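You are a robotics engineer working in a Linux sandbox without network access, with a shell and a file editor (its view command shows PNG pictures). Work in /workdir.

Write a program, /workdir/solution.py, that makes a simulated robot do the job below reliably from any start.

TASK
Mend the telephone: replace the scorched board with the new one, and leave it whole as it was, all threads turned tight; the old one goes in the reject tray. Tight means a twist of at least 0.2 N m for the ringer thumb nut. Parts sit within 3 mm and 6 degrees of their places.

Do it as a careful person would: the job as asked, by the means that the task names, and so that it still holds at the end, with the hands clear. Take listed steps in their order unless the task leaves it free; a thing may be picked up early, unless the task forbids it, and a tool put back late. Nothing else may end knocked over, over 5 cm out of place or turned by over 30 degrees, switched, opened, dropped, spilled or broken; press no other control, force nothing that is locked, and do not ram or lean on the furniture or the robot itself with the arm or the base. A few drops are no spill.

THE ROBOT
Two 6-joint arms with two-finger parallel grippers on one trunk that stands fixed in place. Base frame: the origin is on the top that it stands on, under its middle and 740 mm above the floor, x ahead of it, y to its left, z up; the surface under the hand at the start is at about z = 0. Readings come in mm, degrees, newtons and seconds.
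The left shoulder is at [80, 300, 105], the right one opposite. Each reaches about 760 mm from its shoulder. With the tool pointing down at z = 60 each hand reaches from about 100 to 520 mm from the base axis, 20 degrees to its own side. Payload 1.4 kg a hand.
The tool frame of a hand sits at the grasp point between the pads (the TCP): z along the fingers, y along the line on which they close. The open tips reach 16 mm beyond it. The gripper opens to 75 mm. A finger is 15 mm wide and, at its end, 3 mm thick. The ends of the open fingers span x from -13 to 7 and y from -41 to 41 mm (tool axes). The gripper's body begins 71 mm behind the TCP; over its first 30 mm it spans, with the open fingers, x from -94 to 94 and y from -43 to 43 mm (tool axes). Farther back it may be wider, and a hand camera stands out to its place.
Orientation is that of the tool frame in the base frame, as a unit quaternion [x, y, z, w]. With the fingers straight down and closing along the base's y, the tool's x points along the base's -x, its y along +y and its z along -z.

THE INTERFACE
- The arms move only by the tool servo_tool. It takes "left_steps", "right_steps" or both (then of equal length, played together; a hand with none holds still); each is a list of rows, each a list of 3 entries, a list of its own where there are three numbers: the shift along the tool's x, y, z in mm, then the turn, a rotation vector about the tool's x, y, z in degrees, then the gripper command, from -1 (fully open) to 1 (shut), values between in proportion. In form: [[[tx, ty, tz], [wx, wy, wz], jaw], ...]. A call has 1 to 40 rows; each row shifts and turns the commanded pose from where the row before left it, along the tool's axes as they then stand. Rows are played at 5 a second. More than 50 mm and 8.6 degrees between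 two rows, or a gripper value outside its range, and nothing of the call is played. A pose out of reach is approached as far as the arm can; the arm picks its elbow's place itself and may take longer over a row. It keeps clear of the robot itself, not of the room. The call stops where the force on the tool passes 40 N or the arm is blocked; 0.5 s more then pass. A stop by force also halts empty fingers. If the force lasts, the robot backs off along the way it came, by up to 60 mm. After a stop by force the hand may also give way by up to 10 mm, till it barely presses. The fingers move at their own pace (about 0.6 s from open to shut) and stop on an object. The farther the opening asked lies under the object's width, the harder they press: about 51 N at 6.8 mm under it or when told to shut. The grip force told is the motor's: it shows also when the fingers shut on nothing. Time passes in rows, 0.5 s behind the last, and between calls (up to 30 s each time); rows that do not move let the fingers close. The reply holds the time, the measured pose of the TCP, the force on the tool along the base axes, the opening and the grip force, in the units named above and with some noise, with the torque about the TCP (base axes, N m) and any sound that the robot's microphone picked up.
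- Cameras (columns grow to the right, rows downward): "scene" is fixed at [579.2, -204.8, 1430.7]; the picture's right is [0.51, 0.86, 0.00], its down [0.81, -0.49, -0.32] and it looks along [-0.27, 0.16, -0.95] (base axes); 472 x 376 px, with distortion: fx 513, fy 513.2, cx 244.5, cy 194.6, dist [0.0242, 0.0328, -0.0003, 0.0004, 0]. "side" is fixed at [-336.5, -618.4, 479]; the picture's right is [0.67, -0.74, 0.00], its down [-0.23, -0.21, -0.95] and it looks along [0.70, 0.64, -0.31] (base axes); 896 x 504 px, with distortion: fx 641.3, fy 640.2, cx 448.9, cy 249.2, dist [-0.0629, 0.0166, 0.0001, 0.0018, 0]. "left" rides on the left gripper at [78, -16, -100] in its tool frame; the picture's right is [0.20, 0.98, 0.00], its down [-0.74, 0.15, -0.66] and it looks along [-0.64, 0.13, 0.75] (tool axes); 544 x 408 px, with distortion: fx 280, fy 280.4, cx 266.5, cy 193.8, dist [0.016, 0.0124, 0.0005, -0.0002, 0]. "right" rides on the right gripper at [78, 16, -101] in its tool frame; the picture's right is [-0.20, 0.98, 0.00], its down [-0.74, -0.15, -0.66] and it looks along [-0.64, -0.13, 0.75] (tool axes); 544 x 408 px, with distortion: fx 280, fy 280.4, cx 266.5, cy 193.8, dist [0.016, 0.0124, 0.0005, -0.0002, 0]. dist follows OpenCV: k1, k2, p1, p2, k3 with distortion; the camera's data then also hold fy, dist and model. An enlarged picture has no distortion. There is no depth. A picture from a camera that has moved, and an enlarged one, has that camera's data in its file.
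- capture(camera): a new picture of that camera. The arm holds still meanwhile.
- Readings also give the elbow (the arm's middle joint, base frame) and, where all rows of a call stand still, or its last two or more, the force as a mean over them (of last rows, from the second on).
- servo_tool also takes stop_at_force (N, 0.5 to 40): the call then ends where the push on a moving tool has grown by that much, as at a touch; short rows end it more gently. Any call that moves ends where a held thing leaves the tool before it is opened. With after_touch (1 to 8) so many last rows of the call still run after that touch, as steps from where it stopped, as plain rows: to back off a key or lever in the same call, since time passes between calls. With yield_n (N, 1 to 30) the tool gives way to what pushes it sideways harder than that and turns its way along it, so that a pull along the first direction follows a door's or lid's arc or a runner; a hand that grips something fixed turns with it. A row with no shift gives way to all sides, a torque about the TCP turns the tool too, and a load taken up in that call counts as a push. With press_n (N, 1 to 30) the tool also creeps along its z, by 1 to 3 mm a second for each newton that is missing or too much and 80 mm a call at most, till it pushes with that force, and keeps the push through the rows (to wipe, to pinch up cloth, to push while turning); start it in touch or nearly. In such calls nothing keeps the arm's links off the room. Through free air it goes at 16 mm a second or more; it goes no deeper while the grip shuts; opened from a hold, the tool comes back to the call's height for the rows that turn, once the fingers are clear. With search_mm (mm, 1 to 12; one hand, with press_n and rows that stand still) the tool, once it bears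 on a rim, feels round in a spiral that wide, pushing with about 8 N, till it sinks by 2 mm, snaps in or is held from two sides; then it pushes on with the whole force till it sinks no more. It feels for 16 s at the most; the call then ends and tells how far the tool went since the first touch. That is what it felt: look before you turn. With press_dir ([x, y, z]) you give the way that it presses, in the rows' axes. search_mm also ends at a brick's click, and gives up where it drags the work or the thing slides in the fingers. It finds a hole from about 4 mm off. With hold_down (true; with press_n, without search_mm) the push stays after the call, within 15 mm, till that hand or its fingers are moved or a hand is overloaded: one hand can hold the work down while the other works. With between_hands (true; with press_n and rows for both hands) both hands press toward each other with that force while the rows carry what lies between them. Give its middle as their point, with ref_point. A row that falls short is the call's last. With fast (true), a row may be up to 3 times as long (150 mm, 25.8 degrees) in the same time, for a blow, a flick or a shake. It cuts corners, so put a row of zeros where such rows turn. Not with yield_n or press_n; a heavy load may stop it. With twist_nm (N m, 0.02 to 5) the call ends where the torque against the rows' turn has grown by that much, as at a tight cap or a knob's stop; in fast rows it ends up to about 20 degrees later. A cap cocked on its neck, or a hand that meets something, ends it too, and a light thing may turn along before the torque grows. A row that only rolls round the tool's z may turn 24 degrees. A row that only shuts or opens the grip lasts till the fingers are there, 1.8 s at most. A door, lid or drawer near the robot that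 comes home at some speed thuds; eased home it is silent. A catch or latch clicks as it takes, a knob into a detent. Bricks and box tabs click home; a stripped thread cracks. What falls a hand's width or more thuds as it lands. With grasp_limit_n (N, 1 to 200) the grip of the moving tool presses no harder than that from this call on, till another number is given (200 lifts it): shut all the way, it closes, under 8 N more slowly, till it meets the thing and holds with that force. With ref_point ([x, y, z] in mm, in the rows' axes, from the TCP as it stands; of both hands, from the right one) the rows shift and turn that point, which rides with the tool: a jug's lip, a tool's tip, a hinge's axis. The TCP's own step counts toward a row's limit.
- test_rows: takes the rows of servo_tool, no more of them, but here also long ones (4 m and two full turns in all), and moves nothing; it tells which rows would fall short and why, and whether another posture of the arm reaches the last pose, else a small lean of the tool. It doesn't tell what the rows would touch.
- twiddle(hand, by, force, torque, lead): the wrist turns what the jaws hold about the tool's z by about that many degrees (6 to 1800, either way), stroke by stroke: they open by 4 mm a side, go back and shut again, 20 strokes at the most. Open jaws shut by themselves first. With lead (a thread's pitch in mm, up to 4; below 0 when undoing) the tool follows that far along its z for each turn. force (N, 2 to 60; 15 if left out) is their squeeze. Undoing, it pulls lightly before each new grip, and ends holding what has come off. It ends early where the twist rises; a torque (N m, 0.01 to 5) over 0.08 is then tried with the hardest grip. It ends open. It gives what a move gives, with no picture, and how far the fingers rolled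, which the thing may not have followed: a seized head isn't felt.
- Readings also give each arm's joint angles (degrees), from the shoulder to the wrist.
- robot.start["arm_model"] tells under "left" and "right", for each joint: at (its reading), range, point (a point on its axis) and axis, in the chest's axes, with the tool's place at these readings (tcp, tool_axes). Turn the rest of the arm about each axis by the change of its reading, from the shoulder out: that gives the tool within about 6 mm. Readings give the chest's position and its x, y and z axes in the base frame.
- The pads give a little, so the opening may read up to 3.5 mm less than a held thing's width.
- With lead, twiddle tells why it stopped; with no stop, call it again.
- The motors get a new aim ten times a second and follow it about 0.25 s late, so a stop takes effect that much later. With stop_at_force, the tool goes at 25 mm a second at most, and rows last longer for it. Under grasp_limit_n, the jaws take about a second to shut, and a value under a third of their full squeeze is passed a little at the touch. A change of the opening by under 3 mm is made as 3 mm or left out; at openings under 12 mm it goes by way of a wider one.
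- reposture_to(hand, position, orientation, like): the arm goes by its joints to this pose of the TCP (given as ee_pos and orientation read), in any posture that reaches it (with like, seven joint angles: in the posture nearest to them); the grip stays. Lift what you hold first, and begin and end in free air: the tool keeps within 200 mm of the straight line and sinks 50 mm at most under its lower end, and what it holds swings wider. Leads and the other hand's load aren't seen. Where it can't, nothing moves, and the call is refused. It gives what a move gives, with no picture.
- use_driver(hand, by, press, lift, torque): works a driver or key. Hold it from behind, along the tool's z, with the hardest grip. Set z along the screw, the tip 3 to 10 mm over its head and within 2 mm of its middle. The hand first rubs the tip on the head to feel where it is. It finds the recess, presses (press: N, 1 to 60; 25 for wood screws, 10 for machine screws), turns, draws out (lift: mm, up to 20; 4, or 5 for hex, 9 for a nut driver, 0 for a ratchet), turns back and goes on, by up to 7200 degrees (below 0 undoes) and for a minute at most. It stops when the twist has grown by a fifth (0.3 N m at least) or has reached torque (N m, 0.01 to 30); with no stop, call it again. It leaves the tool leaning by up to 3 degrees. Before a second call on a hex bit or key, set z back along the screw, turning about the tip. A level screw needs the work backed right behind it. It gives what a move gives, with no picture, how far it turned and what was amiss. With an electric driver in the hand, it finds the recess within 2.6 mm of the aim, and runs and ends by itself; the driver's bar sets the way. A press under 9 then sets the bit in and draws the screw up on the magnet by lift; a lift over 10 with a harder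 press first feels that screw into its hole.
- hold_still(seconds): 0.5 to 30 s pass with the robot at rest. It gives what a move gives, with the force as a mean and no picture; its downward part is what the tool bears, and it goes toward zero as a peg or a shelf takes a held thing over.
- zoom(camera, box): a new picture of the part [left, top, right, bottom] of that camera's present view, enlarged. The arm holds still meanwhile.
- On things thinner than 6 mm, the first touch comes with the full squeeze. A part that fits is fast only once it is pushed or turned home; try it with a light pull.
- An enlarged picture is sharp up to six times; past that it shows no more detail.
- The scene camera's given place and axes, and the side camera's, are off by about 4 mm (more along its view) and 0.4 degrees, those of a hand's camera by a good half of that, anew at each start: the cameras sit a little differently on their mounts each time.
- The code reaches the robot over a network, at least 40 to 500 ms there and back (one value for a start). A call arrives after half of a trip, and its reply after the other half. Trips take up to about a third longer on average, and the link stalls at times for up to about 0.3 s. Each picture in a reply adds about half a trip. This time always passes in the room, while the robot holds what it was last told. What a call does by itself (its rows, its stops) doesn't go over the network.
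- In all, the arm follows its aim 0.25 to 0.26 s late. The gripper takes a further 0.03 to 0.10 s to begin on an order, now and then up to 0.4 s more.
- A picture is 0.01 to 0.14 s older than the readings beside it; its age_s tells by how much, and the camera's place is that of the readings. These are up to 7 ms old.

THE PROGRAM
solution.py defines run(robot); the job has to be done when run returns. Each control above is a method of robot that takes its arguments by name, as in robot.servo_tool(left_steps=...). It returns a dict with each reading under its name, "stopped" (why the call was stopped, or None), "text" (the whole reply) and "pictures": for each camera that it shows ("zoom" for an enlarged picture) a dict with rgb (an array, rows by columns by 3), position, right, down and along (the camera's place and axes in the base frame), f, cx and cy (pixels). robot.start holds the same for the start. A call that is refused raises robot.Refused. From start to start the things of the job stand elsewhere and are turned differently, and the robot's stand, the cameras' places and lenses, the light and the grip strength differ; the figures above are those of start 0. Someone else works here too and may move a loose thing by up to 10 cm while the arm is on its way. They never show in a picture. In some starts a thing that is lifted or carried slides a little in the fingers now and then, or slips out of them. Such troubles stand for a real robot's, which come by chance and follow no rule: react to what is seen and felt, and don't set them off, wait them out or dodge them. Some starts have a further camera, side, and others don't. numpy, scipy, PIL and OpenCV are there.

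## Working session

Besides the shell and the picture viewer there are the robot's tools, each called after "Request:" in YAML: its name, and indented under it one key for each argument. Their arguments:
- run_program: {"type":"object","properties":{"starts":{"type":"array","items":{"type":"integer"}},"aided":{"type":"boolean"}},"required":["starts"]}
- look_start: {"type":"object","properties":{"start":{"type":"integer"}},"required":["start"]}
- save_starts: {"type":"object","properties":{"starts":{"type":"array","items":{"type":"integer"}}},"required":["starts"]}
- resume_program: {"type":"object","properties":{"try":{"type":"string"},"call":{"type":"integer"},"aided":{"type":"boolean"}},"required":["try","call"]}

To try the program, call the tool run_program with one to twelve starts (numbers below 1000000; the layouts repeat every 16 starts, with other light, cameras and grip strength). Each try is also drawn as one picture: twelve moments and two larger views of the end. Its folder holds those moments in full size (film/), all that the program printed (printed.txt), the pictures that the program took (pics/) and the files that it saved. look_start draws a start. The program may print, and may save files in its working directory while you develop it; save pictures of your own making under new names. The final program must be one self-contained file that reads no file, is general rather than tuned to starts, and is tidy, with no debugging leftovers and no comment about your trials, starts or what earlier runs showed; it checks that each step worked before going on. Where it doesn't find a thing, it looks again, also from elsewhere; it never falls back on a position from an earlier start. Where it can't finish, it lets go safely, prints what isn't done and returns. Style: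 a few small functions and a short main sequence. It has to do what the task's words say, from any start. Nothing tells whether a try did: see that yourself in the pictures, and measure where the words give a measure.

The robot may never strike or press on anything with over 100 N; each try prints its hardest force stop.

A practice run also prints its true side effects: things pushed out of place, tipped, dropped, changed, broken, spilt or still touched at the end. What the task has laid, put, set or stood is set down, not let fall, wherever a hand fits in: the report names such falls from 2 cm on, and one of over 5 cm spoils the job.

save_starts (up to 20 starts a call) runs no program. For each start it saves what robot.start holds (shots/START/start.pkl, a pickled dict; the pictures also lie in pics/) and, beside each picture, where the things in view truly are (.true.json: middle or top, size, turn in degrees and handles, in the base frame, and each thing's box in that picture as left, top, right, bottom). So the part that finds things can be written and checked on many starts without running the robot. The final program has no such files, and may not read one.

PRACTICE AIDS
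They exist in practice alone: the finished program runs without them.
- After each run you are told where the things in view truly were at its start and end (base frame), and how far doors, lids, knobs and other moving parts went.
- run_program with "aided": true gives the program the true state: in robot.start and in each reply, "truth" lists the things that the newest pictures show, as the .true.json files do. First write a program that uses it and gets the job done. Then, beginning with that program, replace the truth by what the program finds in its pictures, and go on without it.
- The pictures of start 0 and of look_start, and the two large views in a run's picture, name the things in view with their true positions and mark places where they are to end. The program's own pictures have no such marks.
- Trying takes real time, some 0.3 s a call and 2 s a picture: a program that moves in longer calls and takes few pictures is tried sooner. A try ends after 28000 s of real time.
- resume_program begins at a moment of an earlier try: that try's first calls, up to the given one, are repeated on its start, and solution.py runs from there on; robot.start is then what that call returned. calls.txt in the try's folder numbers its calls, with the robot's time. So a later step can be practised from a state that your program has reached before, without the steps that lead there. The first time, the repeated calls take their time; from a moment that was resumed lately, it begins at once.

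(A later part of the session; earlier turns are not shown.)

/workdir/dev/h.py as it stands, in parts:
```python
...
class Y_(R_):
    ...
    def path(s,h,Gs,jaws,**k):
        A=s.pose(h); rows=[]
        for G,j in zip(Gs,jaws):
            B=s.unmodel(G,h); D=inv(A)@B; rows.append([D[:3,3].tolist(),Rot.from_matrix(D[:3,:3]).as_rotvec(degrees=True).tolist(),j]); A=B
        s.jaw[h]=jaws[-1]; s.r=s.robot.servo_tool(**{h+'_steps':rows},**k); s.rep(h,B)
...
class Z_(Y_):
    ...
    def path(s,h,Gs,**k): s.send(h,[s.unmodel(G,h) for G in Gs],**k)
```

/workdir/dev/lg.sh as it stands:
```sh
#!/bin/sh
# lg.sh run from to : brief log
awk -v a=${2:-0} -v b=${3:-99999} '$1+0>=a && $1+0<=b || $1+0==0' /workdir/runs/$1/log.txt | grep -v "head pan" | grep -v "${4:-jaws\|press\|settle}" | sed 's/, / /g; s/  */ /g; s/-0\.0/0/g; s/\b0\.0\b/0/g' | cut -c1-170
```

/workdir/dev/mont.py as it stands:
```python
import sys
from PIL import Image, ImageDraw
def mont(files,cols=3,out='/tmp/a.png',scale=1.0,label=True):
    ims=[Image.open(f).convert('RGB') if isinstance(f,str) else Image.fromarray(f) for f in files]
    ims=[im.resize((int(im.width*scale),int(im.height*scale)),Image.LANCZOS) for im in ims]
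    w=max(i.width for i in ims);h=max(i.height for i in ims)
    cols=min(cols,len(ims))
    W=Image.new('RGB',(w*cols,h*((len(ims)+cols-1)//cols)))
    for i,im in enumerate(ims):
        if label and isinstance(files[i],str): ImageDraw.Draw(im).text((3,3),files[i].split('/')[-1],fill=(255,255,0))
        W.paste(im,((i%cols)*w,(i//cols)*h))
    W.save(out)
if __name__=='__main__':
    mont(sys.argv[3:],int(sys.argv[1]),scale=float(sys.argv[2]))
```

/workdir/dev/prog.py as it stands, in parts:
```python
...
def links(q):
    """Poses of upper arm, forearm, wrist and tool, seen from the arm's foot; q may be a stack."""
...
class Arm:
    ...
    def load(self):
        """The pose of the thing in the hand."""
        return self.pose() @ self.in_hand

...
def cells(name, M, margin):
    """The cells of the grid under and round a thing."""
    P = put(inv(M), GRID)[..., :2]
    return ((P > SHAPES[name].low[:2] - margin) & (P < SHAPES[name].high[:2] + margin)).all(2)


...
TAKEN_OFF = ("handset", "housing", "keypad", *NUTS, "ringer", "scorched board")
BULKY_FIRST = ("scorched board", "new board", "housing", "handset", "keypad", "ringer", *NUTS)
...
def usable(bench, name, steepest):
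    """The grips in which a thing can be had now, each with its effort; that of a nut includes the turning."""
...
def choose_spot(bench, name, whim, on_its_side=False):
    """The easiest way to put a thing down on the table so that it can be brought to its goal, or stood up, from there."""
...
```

Request:
run_program:
  starts: [16,17,22,24,26,27,30,31,21,29,20,23]
  aided: true

```text
start 16: the program ran to its end; ended at 852 s after 377 calls; force stops 0; side effects: none; picture: runs/037_start16/film.png
truly, at the start (base frame, mm): telephone base middle [270.0, 72.0, 16.0], turned -91.0 degrees; new board middle [262.0, 423.0, 20.0], turned -88.0 degrees; telephone keypad middle [220.0, 73.0, 41.0], turned -91.0 degrees; telephone handset middle [322.0, 71.0, 95.0], turned -91.0 degrees; telephone housing middle [270.0, 72.0, 62.0], turned -91.0 degrees; reject tray top [345.0, -250.0, 4.0], turned -90.0 degrees; reject tray middle [345.0, -250.0, 16.0], turned -90.0 degrees; leaflet middle [576.0, 180.0, 133.0], turned -87.0 degrees; antistatic pad middle [262.0, 422.0, 4.0], turned -91.0 degrees; closure cover middle [365.0, -505.0, 22.0], turned 0.0 degrees; cover thumb nut middle [421.0, -640.0, 8.0], turned 90.0 degrees; cover thumb nut middle [359.0, -640.0, 8.0], turned 90.0 degrees; tray thumb nut middle [485.0, -640.0, 8.0], turned 90.0 degrees; cover thumb nut middle [297.0, -640.0, 8.0], turned 90.0 degrees; cover thumb nut middle [235.0, -640.0, 8.0], turned 90.0 degrees
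truly, at the end (base frame, mm): telephone base middle [269.0, 71.0, 16.0], turned -91.0 degrees; new board middle [262.0, 423.0, 20.0], turned -88.0 degrees; bell ringer middle [331.0, 71.0, 32.0], turned -90.0 degrees; telephone keypad middle [138.0, -118.0, 21.0], turned -37.0 degrees; telephone handset middle [492.0, 502.0, 24.0], turned -6.0 degrees; ringer thumb nut middle [272.0, -76.0, 18.0], turned -78.0 degrees; ringer thumb nut middle [375.0, -64.0, 18.0], turned -113.0 degrees; telephone housing middle [339.0, 259.0, 50.0], turned -84.0 degrees; scorched board middle [275.0, 71.0, 30.0], turned -91.0 degrees; reject tray top [345.0, -250.0, 4.0], turned -90.0 degrees; reject tray middle [345.0, -250.0, 16.0], turned -90.0 degrees; antistatic pad middle [262.0, 422.0, 4.0], turned -91.0 degrees; closure cover middle [365.0, -505.0, 22.0], turned 0.0 degrees; leaflet middle [576.0, 180.0, 133.0], turned -87.0 degrees; cover thumb nut middle [235.0, -640.0, 8.0], turned 90.0 degrees; cover thumb nut middle [297.0, -640.0, 8.0], turned 90.0 degrees
ringer: the left arm was stopped: stopped in row 7 (left hand): the held thing left the tool; the commanded pose is now the measured one
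ringer: there is no room on the table
ringer: there is no room on the table
ringer: there is no room on the table
ringer: there is no room on the table
ringer: there is no room on the table
gave up on the ringer; not done: put aside (ringer), reject (scorched board), put back (new board), put back (ringer), screw on (left nut), screw on (right nut), put back (keypad), snap on (housing), put back (handset)

start 17: the program ran to its end; ended at 216 s after 21 calls; force stops 0; side effects: none; picture: runs/037_start17/film.png
truly, at the start (base frame, mm): telephone base middle [264.0, -190.0, 16.0], turned -58.0 degrees; new board middle [330.0, 234.0, 20.0], turned -95.0 degrees; telephone keypad middle [221.0, -216.0, 41.0], turned -58.0 degrees; telephone handset middle [308.0, -163.0, 95.0], turned -58.0 degrees; telephone housing middle [264.0, -190.0, 62.0], turned -58.0 degrees; reject tray top [295.0, -450.0, 4.0], turned -90.0 degrees; antistatic pad middle [330.0, 234.0, 4.0], turned -98.0 degrees; leaflet middle [520.0, -111.0, 133.0], turned -87.0 degrees; reject tray middle [295.0, -450.0, 16.0], turned -90.0 degrees; closure cover middle [315.0, -705.0, 22.0], turned 0.0 degrees
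truly, at the end (base frame, mm): telephone base middle [264.0, -190.0, 16.0], turned -58.0 degrees; new board middle [330.0, 234.0, 20.0], turned -95.0 degrees; telephone keypad middle [221.0, -216.0, 41.0], turned -58.0 degrees; telephone handset middle [308.0, -163.0, 95.0], turned -58.0 degrees; telephone housing middle [264.0, -190.0, 62.0], turned -58.0 degrees; reject tray top [295.0, -450.0, 4.0], turned -90.0 degrees; antistatic pad middle [330.0, 234.0, 4.0], turned -98.0 degrees; reject tray middle [295.0, -450.0, 16.0], turned -90.0 degrees; leaflet middle [520.0, -111.0, 133.0], turned -87.0 degrees
new board: there is no room on the table
new board: there is no room on the table
new board: there is no room on the table
new board: there is no room on the table
new board: there is no room on the table
new board: there is no room on the table
gave up on the new board; not done: bring near (new board), put aside (handset), put aside (housing), put aside (keypad), put aside (left nut), put aside (right nut), put aside (ringer), reject (scorched board), put back (new board), put back (ringer), screw on (left nut), screw on (right nut), put back (keypad), snap on (housing), put back (handset)

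start 22: the program ran to its end; ended at 1842 s after 948 calls; force stops 0; side effects: none; picture: runs/037_start22/film.png
truly, at the start (base frame, mm): telephone base middle [315.0, -154.0, 16.0], turned -40.0 degrees; new board middle [254.0, 299.0, 20.0], turned -87.0 degrees; telephone keypad middle [282.0, -192.0, 41.0], turned -40.0 degrees; telephone handset middle [348.0, -114.0, 95.0], turned -40.0 degrees; telephone housing middle [315.0, -154.0, 62.0], turned -40.0 degrees; reject tray top [345.0, -450.0, 4.0], turned -90.0 degrees; antistatic pad middle [254.0, 299.0, 4.0], turned -90.0 degrees; reject tray middle [345.0, -450.0, 16.0], turned -90.0 degrees; leaflet middle [618.0, -45.0, 133.0], turned -86.0 degrees; closure cover middle [365.0, -705.0, 22.0], turned 0.0 degrees
truly, at the end (base frame, mm): telephone base middle [313.0, -155.0, 16.0], turned -40.0 degrees; new board middle [315.0, -151.0, 30.0], turned -40.0 degrees; telephone keypad middle [281.0, -193.0, 41.0], turned -40.0 degrees; telephone handset middle [371.0, -24.0, 26.0], turned -16.0 degrees; telephone housing middle [313.0, -155.0, 62.0], turned -39.0 degrees; scorched board middle [346.0, -452.0, 16.0], turned -90.0 degrees; reject tray top [345.0, -450.0, 4.0], turned -90.0 degrees; antistatic pad middle [254.0, 299.0, 4.0], turned -90.0 degrees; reject tray middle [345.0, -450.0, 16.0], turned -90.0 degrees
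handset: the left arm was stopped: stopped in row 6 (left hand): the held thing left the tool; the commanded pose is now the measured one
handset: there is no room on the table
handset: there is no room on the table
handset: there is no room on the table
handset: there is no room on the table
handset: there is no room on the table
gave up on the handset; not done: put back (handset)

start 24: the program ran to its end; ended at 1834 s after 916 calls; force stops 0; side effects: none; picture: runs/037_start24/film.png
truly, at the start (base frame, mm): telephone base middle [276.0, 91.0, 16.0], turned -60.0 degrees; new board middle [283.0, 481.0, 20.0], turned -82.0 degrees; telephone keypad middle [233.0, 66.0, 41.0], turned -60.0 degrees; telephone handset middle [321.0, 117.0, 95.0], turned -60.0 degrees; telephone housing middle [276.0, 91.0, 62.0], turned -60.0 degrees; scorched board middle [280.0, 94.0, 30.0], turned -60.0 degrees; reject tray top [295.0, -200.0, 4.0], turned -90.0 degrees; reject tray middle [295.0, -200.0, 16.0], turned -90.0 degrees; leaflet middle [571.0, 194.0, 133.0], turned -94.0 degrees; closure cover middle [315.0, -455.0, 22.0], turned 0.0 degrees; antistatic pad middle [283.0, 481.0, 4.0], turned -85.0 degrees; tray thumb nut middle [435.0, -590.0, 8.0], turned 90.0 degrees
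truly, at the end (base frame, mm): telephone base middle [275.0, 92.0, 16.0], turned -59.0 degrees; new board middle [279.0, 94.0, 30.0], turned -59.0 degrees; telephone keypad middle [232.0, 68.0, 41.0], turned -59.0 degrees; telephone handset middle [320.0, 119.0, 95.0], turned -59.0 degrees; telephone housing middle [275.0, 92.0, 62.0], turned -59.0 degrees; scorched board middle [295.0, -201.0, 16.0], turned -90.0 degrees; reject tray top [295.0, -200.0, 4.0], turned -90.0 degrees; reject tray middle [295.0, -200.0, 16.0], turned -90.0 degrees; closure cover middle [315.0, -455.0, 22.0], turned 0.0 degrees; antistatic pad middle [283.0, 481.0, 4.0], turned -85.0 degrees; cover thumb nut middle [309.0, -590.0, 8.0], turned 90.0 degrees; leaflet middle [571.0, 194.0, 133.0], turned -94.0 degrees; cover thumb nut middle [371.0, -590.0, 8.0], turned 90.0 degrees; tray thumb nut middle [435.0, -590.0, 8.0], turned 90.0 degrees
handset: the handset has been moved

start 26: the program ran to its end; ended at 2205 s after 1004 calls; force stops 0; side effects: none; picture: runs/037_start26/film.png
truly, at the start (base frame, mm): telephone base middle [327.0, -112.0, 16.0], turned -82.0 degrees; new board middle [264.0, 233.0, 20.0], turned -79.0 degrees; telephone keypad middle [278.0, -119.0, 41.0], turned -82.0 degrees; telephone handset middle [379.0, -105.0, 95.0], turned -82.0 degrees; telephone housing middle [327.0, -112.0, 62.0], turned -82.0 degrees; scorched board middle [332.0, -111.0, 30.0], turned -82.0 degrees; reject tray top [345.0, -450.0, 4.0], turned -90.0 degrees; antistatic pad middle [264.0, 233.0, 4.0], turned -82.0 degrees; reject tray middle [345.0, -450.0, 16.0], turned -90.0 degrees; leaflet middle [583.0, -16.0, 133.0], turned -88.0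 degrees; closure cover middle [365.0, -705.0, 22.0], turned 0.0 degrees
truly, at the end (base frame, mm): telephone base middle [328.0, -112.0, 16.0], turned -82.0 degrees; new board middle [332.0, -110.0, 30.0], turned -82.0 degrees; bell ringer middle [390.0, -104.0, 31.0], turned -82.0 degrees; telephone keypad middle [277.0, -118.0, 41.0], turned -82.0 degrees; telephone handset middle [380.0, -104.0, 95.0], turned -83.0 degrees; ringer thumb nut middle [383.0, -52.0, 40.0], turned -110.0 degrees; ringer thumb nut middle [397.0, -155.0, 40.0], turned 11.0 degrees; telephone housing middle [328.0, -112.0, 62.0], turned -83.0 degrees; scorched board middle [343.0, -458.0, 16.0], turned 89.0 degrees; reject tray top [345.0, -450.0, 4.0], turned -90.0 degrees; antistatic pad middle [264.0, 233.0, 4.0], turned -82.0 degrees; reject tray middle [345.0, -450.0, 16.0], turned -90.0 degrees
housing: the housing is not to be seen

start 27: the program ran to its end; ended at 351 s after 153 calls; force stops 0; side effects: none; picture: runs/037_start27/film.png
truly, at the start (base frame, mm): telephone base middle [312.0, 204.0, 16.0], turned -76.0 degrees; new board middle [422.0, 503.0, 20.0], turned -93.0 degrees; telephone keypad middle [264.0, 192.0, 41.0], turned -76.0 degrees; telephone handset middle [363.0, 217.0, 95.0], turned -76.0 degrees; telephone housing middle [312.0, 204.0, 62.0], turned -76.0 degrees; scorched board middle [317.0, 205.0, 30.0], turned -76.0 degrees; reject tray top [345.0, -250.0, 4.0], turned -90.0 degrees; reject tray middle [345.0, -250.0, 16.0], turned -90.0 degrees; leaflet middle [592.0, 164.0, 133.0], turned -85.0 degrees; antistatic pad middle [421.0, 503.0, 4.0], turned -96.0 degrees; closure cover middle [365.0, -505.0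, 22.0], turned 0.0 degrees; cover thumb nut middle [359.0, -640.0, 8.0], turned 90.0 degrees; cover thumb nut middle [297.0, -640.0, 8.0], turned 90.0 degrees
truly, at the end (base frame, mm): telephone base middle [312.0, 204.0, 16.0], turned -76.0 degrees; new board middle [422.0, 503.0, 20.0], turned -93.0 degrees; bell ringer middle [373.0, 219.0, 31.0], turned -76.0 degrees; telephone keypad middle [278.0, 201.0, 50.0], turned -74.0 degrees; telephone handset middle [422.0, -18.0, 24.0], turned -63.0 degrees; ringer thumb nut middle [361.0, 270.0, 40.0], turned -76.0 degrees; ringer thumb nut middle [386.0, 169.0, 40.0], turned -76.0 degrees; telephone housing middle [230.0, 444.0, 50.0], turned 14.0 degrees; scorched board middle [317.0, 205.0, 30.0], turned -76.0 degrees; reject tray top [345.0, -250.0, 4.0], turned -90.0 degrees; reject tray middle [345.0, -250.0, 16.0], turned -90.0 degrees; closure cover middle [365.0, -505.0, 22.0], turned 0.0 degrees; antistatic pad middle [421.0, 503.0, 4.0], turned -96.0 degrees; leaflet middle [592.0, 164.0, 133.0], turned -85.0 degrees; cover thumb nut middle [297.0, -640.0, 8.0], turned 90.0 degrees; cover thumb nut middle [359.0, -640.0, 8.0], turned 90.0 degrees
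new board: the pad can't be found
keypad: the left arm was stopped: stopped in row 4 (left hand): the held thing left the tool; the commanded pose is now the measured one
keypad: there is no room on the table
keypad: there is no room on the table
keypad: there is no room on the table
keypad: there is no room on the table
keypad: there is no room on the table
gave up on the keypad; not done: put aside (keypad), put aside (left nut), put aside (right nut), put aside (ringer), reject (scorched board), put back (new board), put back (ringer), screw on (left nut), screw on (right nut), put back (keypad), snap on (housing), put back (handset)

start 30: the program ran to its end; ended at 1917 s after 996 calls; force stops 0; side effects: none; picture: runs/037_start30/film.png
truly, at the start (base frame, mm): telephone base middle [326.0, -52.0, 16.0], turned -115.0 degrees; new board middle [248.0, 221.0, 20.0], turned -85.0 degrees; telephone keypad middle [281.0, -31.0, 41.0], turned -115.0 degrees; telephone handset middle [374.0, -73.0, 95.0], turned -115.0 degrees; telephone housing middle [326.0, -52.0, 62.0], turned -115.0 degrees; scorched board middle [331.0, -54.0, 30.0], turned -115.0 degrees; reject tray top [295.0, -400.0, 4.0], turned -90.0 degrees; reject tray middle [295.0, -400.0, 16.0], turned -90.0 degrees; antistatic pad middle [248.0, 221.0, 4.0], turned -88.0 degrees; leaflet middle [576.0, -8.0, 133.0], turned -90.0 degrees; closure cover middle [315.0, -655.0, 22.0], turned 0.0 degrees
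truly, at the end (base frame, mm): telephone base middle [326.0, -53.0, 16.0], turned -115.0 degrees; new board middle [330.0, -56.0, 30.0], turned -115.0 degrees; bell ringer middle [382.0, -80.0, 31.0], turned -115.0 degrees; telephone keypad middle [280.0, -31.0, 41.0], turned -115.0 degrees; telephone handset middle [372.0, -75.0, 95.0], turned -116.0 degrees; ringer thumb nut middle [405.0, -33.0, 40.0], turned 92.0 degrees; ringer thumb nut middle [360.0, -127.0, 40.0], turned 22.0 degrees; telephone housing middle [326.0, -53.0, 62.0], turned -115.0 degrees; scorched board middle [293.0, -400.0, 16.0], turned -90.0 degrees; reject tray top [295.0, -400.0, 4.0], turned -90.0 degrees; antistatic pad middle [249.0, 221.0, 4.0], turned -88.0 degrees; reject tray middle [295.0, -400.0, 16.0], turned -90.0 degrees; closure cover middle [315.0, -655.0, 22.0], turned 0.0 degrees
housing: the right arm was stopped: stopped in row 7 (right hand): the held thing left the tool; the commanded pose is now the measured one

start 31: the program ran to its end; ended at 1970 s after 946 calls; force stops 0; side effects: none; picture: runs/037_start31/film.png
truly, at the start (base frame, mm): telephone base middle [187.0, 91.0, 16.0], turned -98.0 degrees; new board middle [219.0, 440.0, 20.0], turned -95.0 degrees; telephone keypad middle [137.0, 97.0, 41.0], turned -98.0 degrees; telephone handset middle [239.0, 84.0, 95.0], turned -98.0 degrees; telephone housing middle [187.0, 91.0, 62.0], turned -98.0 degrees; scorched board middle [192.0, 90.0, 30.0], turned -98.0 degrees; reject tray top [345.0, -150.0, 4.0], turned -90.0 degrees; leaflet middle [554.0, 292.0, 133.0], turned -104.0 degrees; closure cover middle [365.0, -405.0, 22.0], turned 0.0 degrees; reject tray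 middle [345.0, -150.0, 16.0], turned -90.0 degrees; antistatic pad middle [219.0, 439.0, 4.0], turned -98.0 degrees; cover thumb nut middle [421.0, -540.0, 8.0], turned 90.0 degrees; cover thumb nut middle [359.0, -540.0, 8.0], turned 90.0 degrees; tray thumb nut middle [485.0, -540.0, 8.0], turned 90.0 degrees; cover thumb nut middle [297.0, -540.0, 8.0], turned 90.0 degrees; cover thumb nut middle [235.0, -540.0, 8.0], turned 90.0 degrees
truly, at the end (base frame, mm): telephone base middle [187.0, 92.0, 16.0], turned -97.0 degrees; new board middle [191.0, 93.0, 30.0], turned -97.0 degrees; telephone keypad middle [137.0, 99.0, 41.0], turned -97.0 degrees; telephone handset middle [238.0, 86.0, 95.0], turned -97.0 degrees; telephone housing middle [187.0, 92.0, 62.0], turned -97.0 degrees; scorched board middle [345.0, -152.0, 16.0], turned -90.0 degrees; reject tray top [345.0, -150.0, 4.0], turned -90.0 degrees; antistatic pad middle [219.0, 439.0, 4.0], turned -98.0 degrees; closure cover middle [365.0, -405.0, 22.0], turned 0.0 degrees; reject tray middle [345.0, -150.0, 16.0], turned -90.0 degrees; cover thumb nut middle [235.0, -540.0, 8.0], turned 90.0 degrees; cover thumb nut middle [297.0, -540.0, 8.0], turned 90.0 degrees; cover thumb nut middle [359.0, -540.0, 8.0], turned 90.0 degrees; leaflet middle [554.0, 292.0, 133.0], turned -104.0 degrees; cover thumb nut middle [421.0, -540.0, 8.0], turned 90.0 degrees; tray thumb nut middle [485.0, -540.0, 8.0], turned 90.0 degrees

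start 21: the program ran to its end; ended at 1774 s after 943 calls; force stops 0; side effects: none; picture: runs/037_start21/film.png
truly, at the start (base frame, mm): telephone base middle [225.0, 547.0, 16.0], turned -44.0 degrees; new board middle [181.0, 888.0, 20.0], turned -75.0 degrees; telephone keypad middle [190.0, 511.0, 41.0], turned -44.0 degrees; telephone handset middle [261.0, 585.0, 95.0], turned -44.0 degrees; telephone housing middle [225.0, 547.0, 62.0], turned -44.0 degrees; scorched board middle [228.0, 551.0, 30.0], turned -44.0 degrees; reject tray top [345.0, 250.0, 4.0], turned -90.0 degrees; reject tray middle [345.0, 250.0, 16.0], turned -90.0 degrees; cover thumb nut middle [421.0, -140.0, 8.0], turned 90.0 degrees; cover thumb nut middle [359.0, -140.0, 8.0], turned 90.0 degrees; tray thumb nut middle [485.0, -140.0, 8.0], turned 90.0 degrees; cover thumb nut middle [297.0, -140.0, 8.0], turned 90.0 degrees; leaflet middle [629.0, -340.0, 133.0], turned -90.0 degrees; cover thumb nut middle [235.0, -140.0, 8.0], turned 90.0 degrees; earth link middle [420.0, -555.0, 20.0], turned -90.0 degrees; desiccant cartridge middle [495.0, -555.0, 23.0], turned 90.0 degrees
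truly, at the end (base frame, mm): telephone base middle [226.0, 545.0, 16.0], turned -43.0 degrees; new board middle [230.0, 549.0, 30.0], turned -43.0 degrees; telephone keypad middle [191.0, 509.0, 41.0], turned -43.0 degrees; telephone handset middle [263.0, 581.0, 95.0], turned -43.0 degrees; telephone housing middle [226.0, 545.0, 62.0], turned -43.0 degrees; scorched board middle [346.0, 252.0, 16.0], turned 90.0 degrees; reject tray top [345.0, 250.0, 4.0], turned -90.0 degrees; reject tray middle [345.0, 250.0, 16.0], turned -90.0 degrees; cover thumb nut middle [235.0, -140.0, 8.0], turned 90.0 degrees; cover thumb nut middle [297.0, -140.0, 8.0], turned 90.0 degrees; cover thumb nut middle [359.0, -140.0, 8.0], turned 90.0 degrees; cover thumb nut middle [421.0, -140.0, 8.0], turned 90.0 degrees; splice tray middle [285.0, -555.0, 5.0], turned 1.0 degrees; tray thumb nut middle [485.0, -140.0, 8.0], turned 90.0 degrees; earth link middle [420.0, -555.0, 20.0], turned -90.0 degrees; closure cover middle [365.0, -5.0, 22.0], turned 0.0 degrees

start 29: the program ran to its end; ended at 2197 s after 1323 calls; force stops 0; side effects: none; picture: runs/037_start29/film.png
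truly, at the start (base frame, mm): telephone base middle [350.0, 4.0, 16.0], turned -141.0 degrees; new board middle [378.0, 294.0, 20.0], turned -97.0 degrees; telephone keypad middle [318.0, 43.0, 41.0], turned -141.0 degrees; telephone handset middle [383.0, -36.0, 95.0], turned -141.0 degrees; telephone housing middle [350.0, 4.0, 62.0], turned -141.0 degrees; reject tray top [345.0, -450.0, 4.0], turned -90.0 degrees; antistatic pad middle [378.0, 294.0, 4.0], turned -100.0 degrees; reject tray middle [345.0, -450.0, 16.0], turned -90.0 degrees; leaflet middle [623.0, -125.0, 133.0], turned -94.0 degrees; closure cover middle [365.0, -705.0, 22.0], turned 0.0 degrees
truly, at the end (base frame, mm): telephone base middle [351.0, 4.0, 16.0], turned -141.0 degrees; new board middle [355.0, 0.0, 30.0], turned -142.0 degrees; bell ringer middle [390.0, -43.0, 31.0], turned -141.0 degrees; telephone keypad middle [321.0, 44.0, 41.0], turned -141.0 degrees; telephone handset middle [383.0, -37.0, 95.0], turned -142.0 degrees; ringer thumb nut middle [431.0, -13.0, 40.0], turned -71.0 degrees; ringer thumb nut middle [350.0, -78.0, 40.0], turned -42.0 degrees; telephone housing middle [351.0, 4.0, 62.0], turned -141.0 degrees; scorched board middle [342.0, -450.0, 16.0], turned -90.0 degrees; reject tray top [345.0, -450.0, 4.0], turned -90.0 degrees; antistatic pad middle [378.0, 294.0, 4.0], turned -100.0 degrees; reject tray middle [345.0, -450.0, 16.0], turned -90.0 degrees; leaflet middle [623.0, -125.0, 133.0], turned -94.0 degrees
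handset: the handset is off its seat

start 20: the program ran to its end; ended at 2093 s after 950 calls; force stops 0; side effects: none; picture: runs/037_start20/film.png
truly, at the start (base frame, mm): telephone base middle [290.0, 490.0, 16.0], turned -34.0 degrees; new board middle [198.0, 726.0, 20.0], turned -74.0 degrees; telephone keypad middle [262.0, 449.0, 41.0], turned -34.0 degrees; telephone handset middle [320.0, 533.0, 95.0], turned -34.0 degrees; telephone housing middle [290.0, 490.0, 62.0], turned -34.0 degrees; scorched board middle [293.0, 494.0, 30.0], turned -34.0 degrees; reject tray top [345.0, 50.0, 4.0], turned -90.0 degrees; cover thumb nut middle [421.0, -340.0, 8.0], turned 90.0 degrees; cover thumb nut middle [359.0, -340.0, 8.0], turned 90.0 degrees; antistatic pad middle [198.0, 725.0, 4.0], turned -77.0 degrees; tray thumb nut middle [485.0, -340.0, 8.0], turned 90.0 degrees; closure cover middle [365.0, -205.0, 22.0], turned 0.0 degrees; cover thumb nut middle [297.0, -340.0, 8.0], turned 90.0 degrees; leaflet middle [629.0, -540.0, 133.0], turned -90.0 degrees; reject tray middle [345.0, 50.0, 16.0], turned -90.0 degrees
truly, at the end (base frame, mm): telephone base middle [290.0, 490.0, 16.0], turned -35.0 degrees; new board middle [292.0, 494.0, 30.0], turned -35.0 degrees; telephone keypad middle [261.0, 449.0, 41.0], turned -35.0 degrees; telephone handset middle [318.0, 534.0, 95.0], turned -35.0 degrees; telephone housing middle [290.0, 490.0, 62.0], turned -35.0 degrees; scorched board middle [344.0, 47.0, 16.0], turned -102.0 degrees; reject tray top [345.0, 50.0, 4.0], turned -90.0 degrees; cover thumb nut middle [297.0, -340.0, 8.0], turned 90.0 degrees; cover thumb nut middle [359.0, -340.0, 8.0], turned 90.0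 degrees; closure cover middle [365.0, -205.0, 22.0], turned 0.0 degrees; cover thumb nut middle [421.0, -340.0, 8.0], turned 90.0 degrees; tray thumb nut middle [485.0, -340.0, 8.0], turned 90.0 degrees; antistatic pad middle [198.0, 725.0, 4.0], turned -77.0 degrees; reject tray middle [345.0, 50.0, 16.0], turned -90.0 degrees

start 23: the program ran to its end; ended at 1723 s after 910 calls; force stops 0; side effects: none; picture: runs/037_start23/film.png
truly, at the start (base frame, mm): telephone base middle [126.0, 576.0, 16.0], turned -33.0 degrees; new board middle [57.0, 805.0, 20.0], turned -73.0 degrees; telephone keypad middle [98.0, 534.0, 41.0], turned -33.0 degrees; telephone handset middle [155.0, 619.0, 95.0], turned -33.0 degrees; telephone housing middle [126.0, 576.0, 62.0], turned -33.0 degrees; scorched board middle [129.0, 580.0, 30.0], turned -33.0 degrees; reject tray top [245.0, 150.0, 4.0], turned -90.0 degrees; tray thumb nut middle [385.0, -240.0, 8.0], turned 90.0 degrees; cover thumb nut middle [321.0, -240.0, 8.0], turned 90.0 degrees; cover thumb nut middle [259.0, -240.0, 8.0], turned 90.0 degrees; leaflet middle [529.0, -440.0, 133.0], turned -90.0 degrees; reject tray middle [245.0, 150.0, 16.0], turned -90.0 degrees; cover thumb nut middle [197.0, -240.0, 8.0], turned 90.0 degrees; closure cover middle [265.0, -105.0, 22.0], turned 0.0 degrees; leaflet middle [414.0, 505.0, 133.0], turned -89.0 degrees; cover thumb nut middle [135.0, -240.0, 8.0], turned 90.0 degrees
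truly, at the end (base frame, mm): telephone base middle [129.0, 573.0, 16.0], turned -32.0 degrees; new board middle [131.0, 577.0, 30.0], turned -32.0 degrees; telephone keypad middle [102.0, 530.0, 41.0], turned -32.0 degrees; telephone handset middle [157.0, 617.0, 95.0], turned -32.0 degrees; telephone housing middle [129.0, 573.0, 62.0], turned -32.0 degrees; scorched board middle [244.0, 152.0, 16.0], turned -90.0 degrees; reject tray top [245.0, 150.0, 4.0], turned -90.0 degrees; cover thumb nut middle [197.0, -240.0, 8.0], turned 90.0 degrees; cover thumb nut middle [259.0, -240.0, 8.0], turned 90.0 degrees; cover thumb nut middle [135.0, -240.0, 8.0], turned 90.0 degrees; cover thumb nut middle [321.0, -240.0, 8.0], turned 90.0 degrees; reject tray middle [245.0, 150.0, 16.0], turned -90.0 degrees; tray thumb nut middle [385.0, -240.0, 8.0], turned 90.0 degrees; closure cover middle [265.0, -105.0, 22.0], turned 0.0 degrees; leaflet middle [414.0, 505.0, 133.0], turned -89.0 degrees; leaflet middle [529.0, -440.0, 133.0], turned -90.0 degrees
```

```bash
cd /workdir; for s in 16 22 27 30; do n=$(grep "left the tool" runs/037_start$s/log.txt | head -1 | awk '{print $1}'); echo "== $s"; sh dev/lg.sh 037_start$s $((n-3)) $((n+14)) "press\|settle\|train\|sights\|back_off\|survey" | cut -c1-130 | head -14; done
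```

```text
== 16
 356 785 jaws 0 -> 40.0 [0.4 -0.4 0.2]
 357 785 look base [0.37] [5.4 5.5] moved [-0.5 -0.3 0.4 -0.1 -0.2 0.3] arm [0.1 0 0.2] T[-1.7 10.4 0.4 -0.2] 0
 357 785 lift
 358 788 ! stopped in row 7 (left hand): the held thing left the tool; the commanded pose is now the measured one []
 358 788 PRINT ringer: the left arm was stopped: stopped in row 7 (left hand): the held thing left the tool; the commanded pose is
 360 790 jaws 14.0 -> 14.0 [0 0 0]
 362 794 find_again ringer
 366 802 identify 1.99 [332.6 76.8 25.3 -90.0 5.7]
 366 802 plan_places ringer
 366 802 PRINT ringer: there is no room on the table
 368 812 plan_places ringer
 368 812 PRINT ringer: there is no room on the table
 370 821 plan_places ringer
 370 821 PRINT ringer: there is no room on the table
== 22
 906 1744 held handset [0.43 0.43] slid [0 0 -0.4 0.2 0.7 -0.3] o 33.7 T[2.4 5.5 0.5 -0.9] 0
 906 1744 lower_onto_base
 906 1744 approach
 907 1749 ! stopped in row 6 (left hand): the held thing left the tool; the commanded pose is now the measured one []
 907 1749 PRINT handset: the left arm was stopped: stopped in row 6 (left hand): the held thing left the tool; the commanded pose 
 909 1751 jaws 14.0 -> 13.9 [0.2 0.4 -0.4]
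 911 1754 find_again handset
 915 1761 identify 0.6 [293.0 -51.0 14.4 79.2 16.8]
 917 1766 identify 1.11 [355.7 -70.1 34.8 -45.5 13.9]
 919 1769 identify 0.79 [498.5 -100.9 -7.7 103.5 17.1]
 921 1774 identify 0.63 [465.2 1.5 51.5 -110.4 2.3]
== 27
 132 247 held keypad [0.6 0.6] slid [0.3 0 -0.3 0 0.2 -0.1] o 55.5 T[1.5 4.1 0.8 -0.2] 0
 132 247 carry
 133 249 ! stopped in row 4 (left hand): the held thing left the tool; the commanded pose is now the measured one []
 133 249 PRINT keypad: the left arm was stopped: stopped in row 4 (left hand): the held thing left the tool; the commanded pose is
 135 251 jaws 14.0 -> 14.1 [0.1 -0.1 0.1]
 137 255 find_again keypad
 141 261 identify 1.45 [334.6 175.2 -3.6 -70.3 12.0]
 141 261 plan_places keypad
 141 261 PRINT keypad: there is no room on the table
 144 280 plan_places keypad
 144 280 PRINT keypad: there is no room on the table
 146 297 plan_places keypad
 146 297 PRINT keypad: there is no room on the table
== 30
 49 113 ! ['heard: pop']
 51 116 held housing [0.42 0.42] slid [0 -0.1 0 -0.1 0 0.1] o 21.8 T[4.2 -5.0 1.9 0.6] 1
 51 116 carry
 52 118 ! stopped in row 7 (right hand): the held thing left the tool; the commanded pose is now the measured one []
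 52 118 PRINT housing: the right arm was stopped: stopped in row 7 (right hand): the held thing left the tool; the commanded pose 
 55 122 jaws 14.0 -> 13.9 [-0.1 0.1 0]
 55 122 find_again housing
 59 128 identify 3.45 [352.5 -110.9 32.2 -125.0 14.2]
 59 128 reach_for housing right tilt18
 61 134 look housing [0.45] [5.9 5.9] moved [0.4 -0.2 0.4 -0.1 0.1 -0.1] arm [0.1 -0.1 0.3] T[-1.7 -14.5 32.6 0.7] 15
 63 136 look housing [0.45] [5.8 5.8] moved [0 0.1 0.3 -0.1 0.1 -0.1] arm [0 0 0.1] T[-1.7 -14.4 32.4 0.6] 15
 65 139 look housing [0.46] [5.9 6.0] moved [-0.3 0.1 0.8 0 0.1 0.1] arm [0.4 -0.1 0.3] T[-2.1 -14.4 32.9 0.7] 15
```

```bash
cd /workdir && ls runs/037_start22/dbg/*ident*.jpg runs/037_start27/dbg/*ident*.jpg | xargs -n1 basename | tr '\n' ' '; python dev/mont.py 3 0.55 runs/037_start16/dbg/v0366_ident.jpg runs/037_start27/dbg/v0141_ident.jpg runs/037_start30/dbg/v0059_ident.jpg runs/037_start22/dbg/v0915_ident.jpg runs/037_start22/dbg/v0917_ident.jpg $(ls runs/037_start22/dbg/*ident*.jpg | tail -1); grep identify runs/037_start22/log.txt | tail -4; python - <<'E'
import pickle,sys; sys.path.insert(0,'/workdir/dev')
from dv import *
for r,n in (('037_start16',358),('037_start22',907),('037_start27',133),('037_start30',52),('034_start3',856),('034_start13',256)):
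    mv=pickle.load(open(f'/workdir/runs/{r}/moves.pkl','rb'))
    print(r,[(m[0],links(m[3])[-1][:3,3].round().tolist()) for m in mv if n-6<=m[0]<=n][-4:])
E
```

```text
v0915_ident.jpg v0917_ident.jpg v0919_ident.jpg v0921_ident.jpg v0925_ident.jpg v0927_ident.jpg v0929_ident.jpg v0931_ident.jpg v0935_ident.jpg v0937_ident.jpg v0012_ident.jpg v0016_ident.jpg v0018_ident.jpg v0020_ident.jpg v0022_ident.jpg v0026_ident.jpg v0028_ident.jpg v0030_ident.jpg v0032_ident.jpg v0036_ident.jpg v0038_ident.jpg v0040_ident.jpg v0042_ident.jpg v0048_ident.jpg v0050_ident.jpg v0052_ident.jpg v0054_ident.jpg v0058_ident.jpg v0060_ident.jpg v0062_ident.jpg v0064_ident.jpg v0068_ident.jpg v0141_ident.jpg  929  1788   identify 0.71 [466.1, 30.9, 35.1, 79.6, 19.4]
 931  1792   identify 0.63 [473.4, 22.8, 38.4, 71.7, 6.8]
 935  1800   identify 0.9 [293.8, -72.0, 3.6, 79.8, 5.6]
 937  1805   identify 1.33 [278.1, -115.4, 34.5, 50.4, 12.0]
037_start16 [(354, [280.0, -243.0, 43.0]), (355, [280.0, -242.0, 42.0]), (356, [280.0, -242.0, 42.0]), (358, [280.0, -240.0, 62.0])]
037_start22 [(903, [364.0, -228.0, 48.0]), (904, [367.0, -227.0, 102.0]), (905, [371.0, -232.0, 116.0]), (907, [385.0, -298.0, 185.0])]
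037_start27 [(128, [204.0, -111.0, 47.0]), (130, [203.0, -110.0, 62.0]), (131, [203.0, -109.0, 102.0]), (133, [232.0, -85.0, 130.0])]
037_start30 [(47, [313.0, 223.0, 95.0]), (49, [311.0, 222.0, 108.0]), (50, [313.0, 221.0, 149.0]), (52, [352.0, 113.0, 196.0])]
034_start3 [(852, [264.0, 68.0, 80.0]), (853, [264.0, 68.0, 81.0]), (855, [264.0, 66.0, 95.0]), (856, [266.0, 66.0, 152.0])]
034_start13 [(253, [372.0, -313.0, 70.0]), (254, [371.0, -313.0, 72.0]), (255, [371.0, -313.0, 70.0]), (256, [390.0, -318.0, 71.0])]
```

View /tmp/a.png

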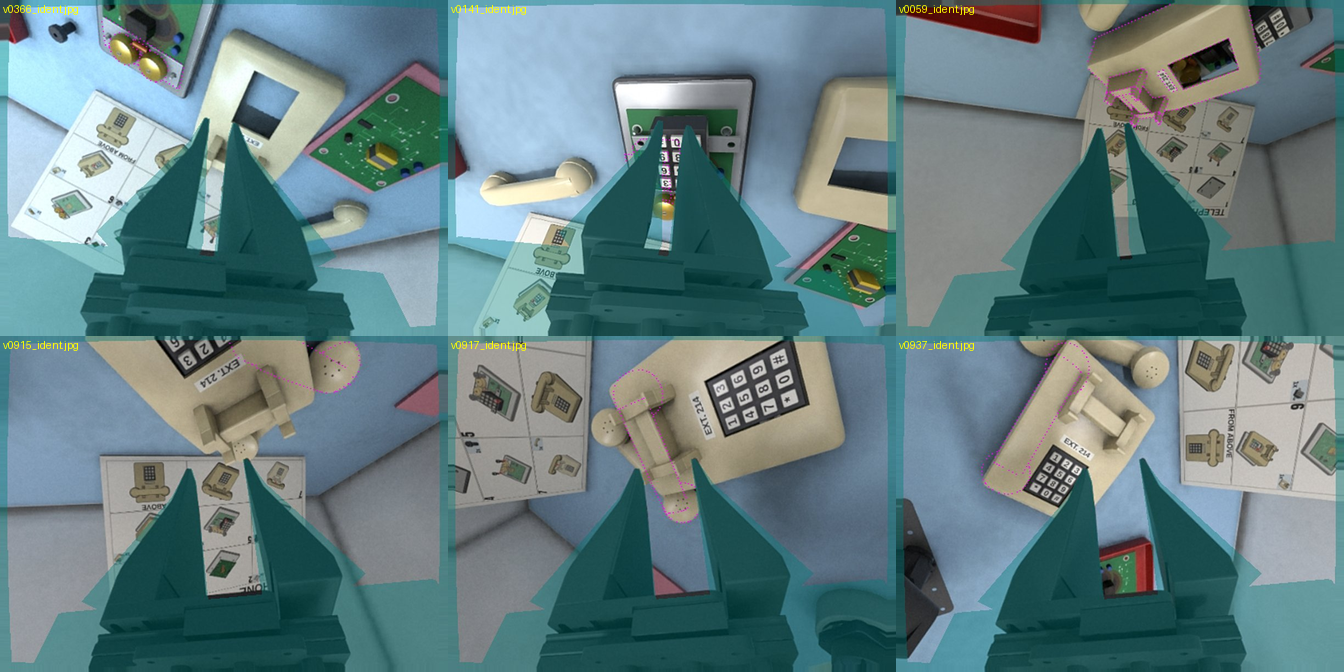

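```bash
cd /workdir && head -4 runs/037_start17/log.txt | cut -c1-260; head -4 runs/037_start27/log.txt | cut -c1-260; cd dev; cat > t46.py <<'E'
from dv import *
ims=[]
for r in sys.argv[1:]:
    b,k,n=pickle.load(open(f'../runs/{r}/state0.pkl','rb'))
    im=np.dstack([(b.headroom>0)*200]*3).astype(np.uint8)
    for nme,M in b.poses.items():
        if nme in('base','tray','pad','leaflet'): im[cells(nme,M,0)]=(255,80,80)
    ims.append(cv2.resize(im[::-1,::-1],None,fx=3,fy=3,interpolation=0))
    print(r,b.strays,b.walls)
    t=copy(b)
    for name in BULKY_FIRST:
        t.poses={n:M for n,M in b.poses.items() if n not in TAKEN_OFF[:TAKEN_OFF.index(name)]} if name in TAKEN_OFF else b.poses
        t.seated=b.seated&set(t.poses); m=choose_spot(t,name,0); print(name,round(m.cost,1),len(usable(t,name,48)),m.goal is not None and m.goal[:2,3].round(),end=' | ')
    print()
cv2.imwrite('/tmp/a.png',np.vstack(ims))
E
python t46.py 037_start17 034_start1
```

```text
   0     0  survey
   9    20  {'tray': [294.3, -445.7, -90.2], 'pad': [331.1, 239.1, -96.1], 'new board': [331.4, 239.1, -95.5], 'base': [263.8, -187.3, -58.4], 'leaflet': [525.2, -112.6, -85.1]} [670. 400.]
   9    20  ==== STEP 0 bring_near new board real 36 cpu 5
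   9    20  plan_places new board
   0     0  survey
   9    19  {'tray': [350.7, -254.1, 90.0], 'pad': [427.0, 499.9, -92.1], 'new board': [427.0, 499.9, -92.1], 'base': [319.0, 201.3, -76.0], 'leaflet': [604.8, 161.9, -85.1]} [730. 610.]
   9    19  ==== STEP 0 bring_near new board real 33 cpu 5
   9    19  find_again new board
037_start17 set() [670. 400.]
scorched board 3.6 23 [196.   7.] | new board 3.7 21 [211.  36.] | housing 10.5 11 [  43. -530.] | handset 8.8 12 [212.  10.] | keypad inf 0 False | ringer 3.2 26 [139. -81.] | left nut 8.5 36 [200. -67.] | right nut 8.5 23 [204. -68.] | 
034_start1 set() [680. 420.]
scorched board 3.6 23 [205.  -9.] | new board 3.8 24 [197.  31.] | housing 10.7 11 [  45. -540.] | handset 8.6 12 [189. -20.] | keypad 6.7 1 [177. -35.] | ringer 3.4 26 [178. -57.] | left nut 8.4 36 [166. -75.] | right nut 8.4 23 [171. -91.] | 
```

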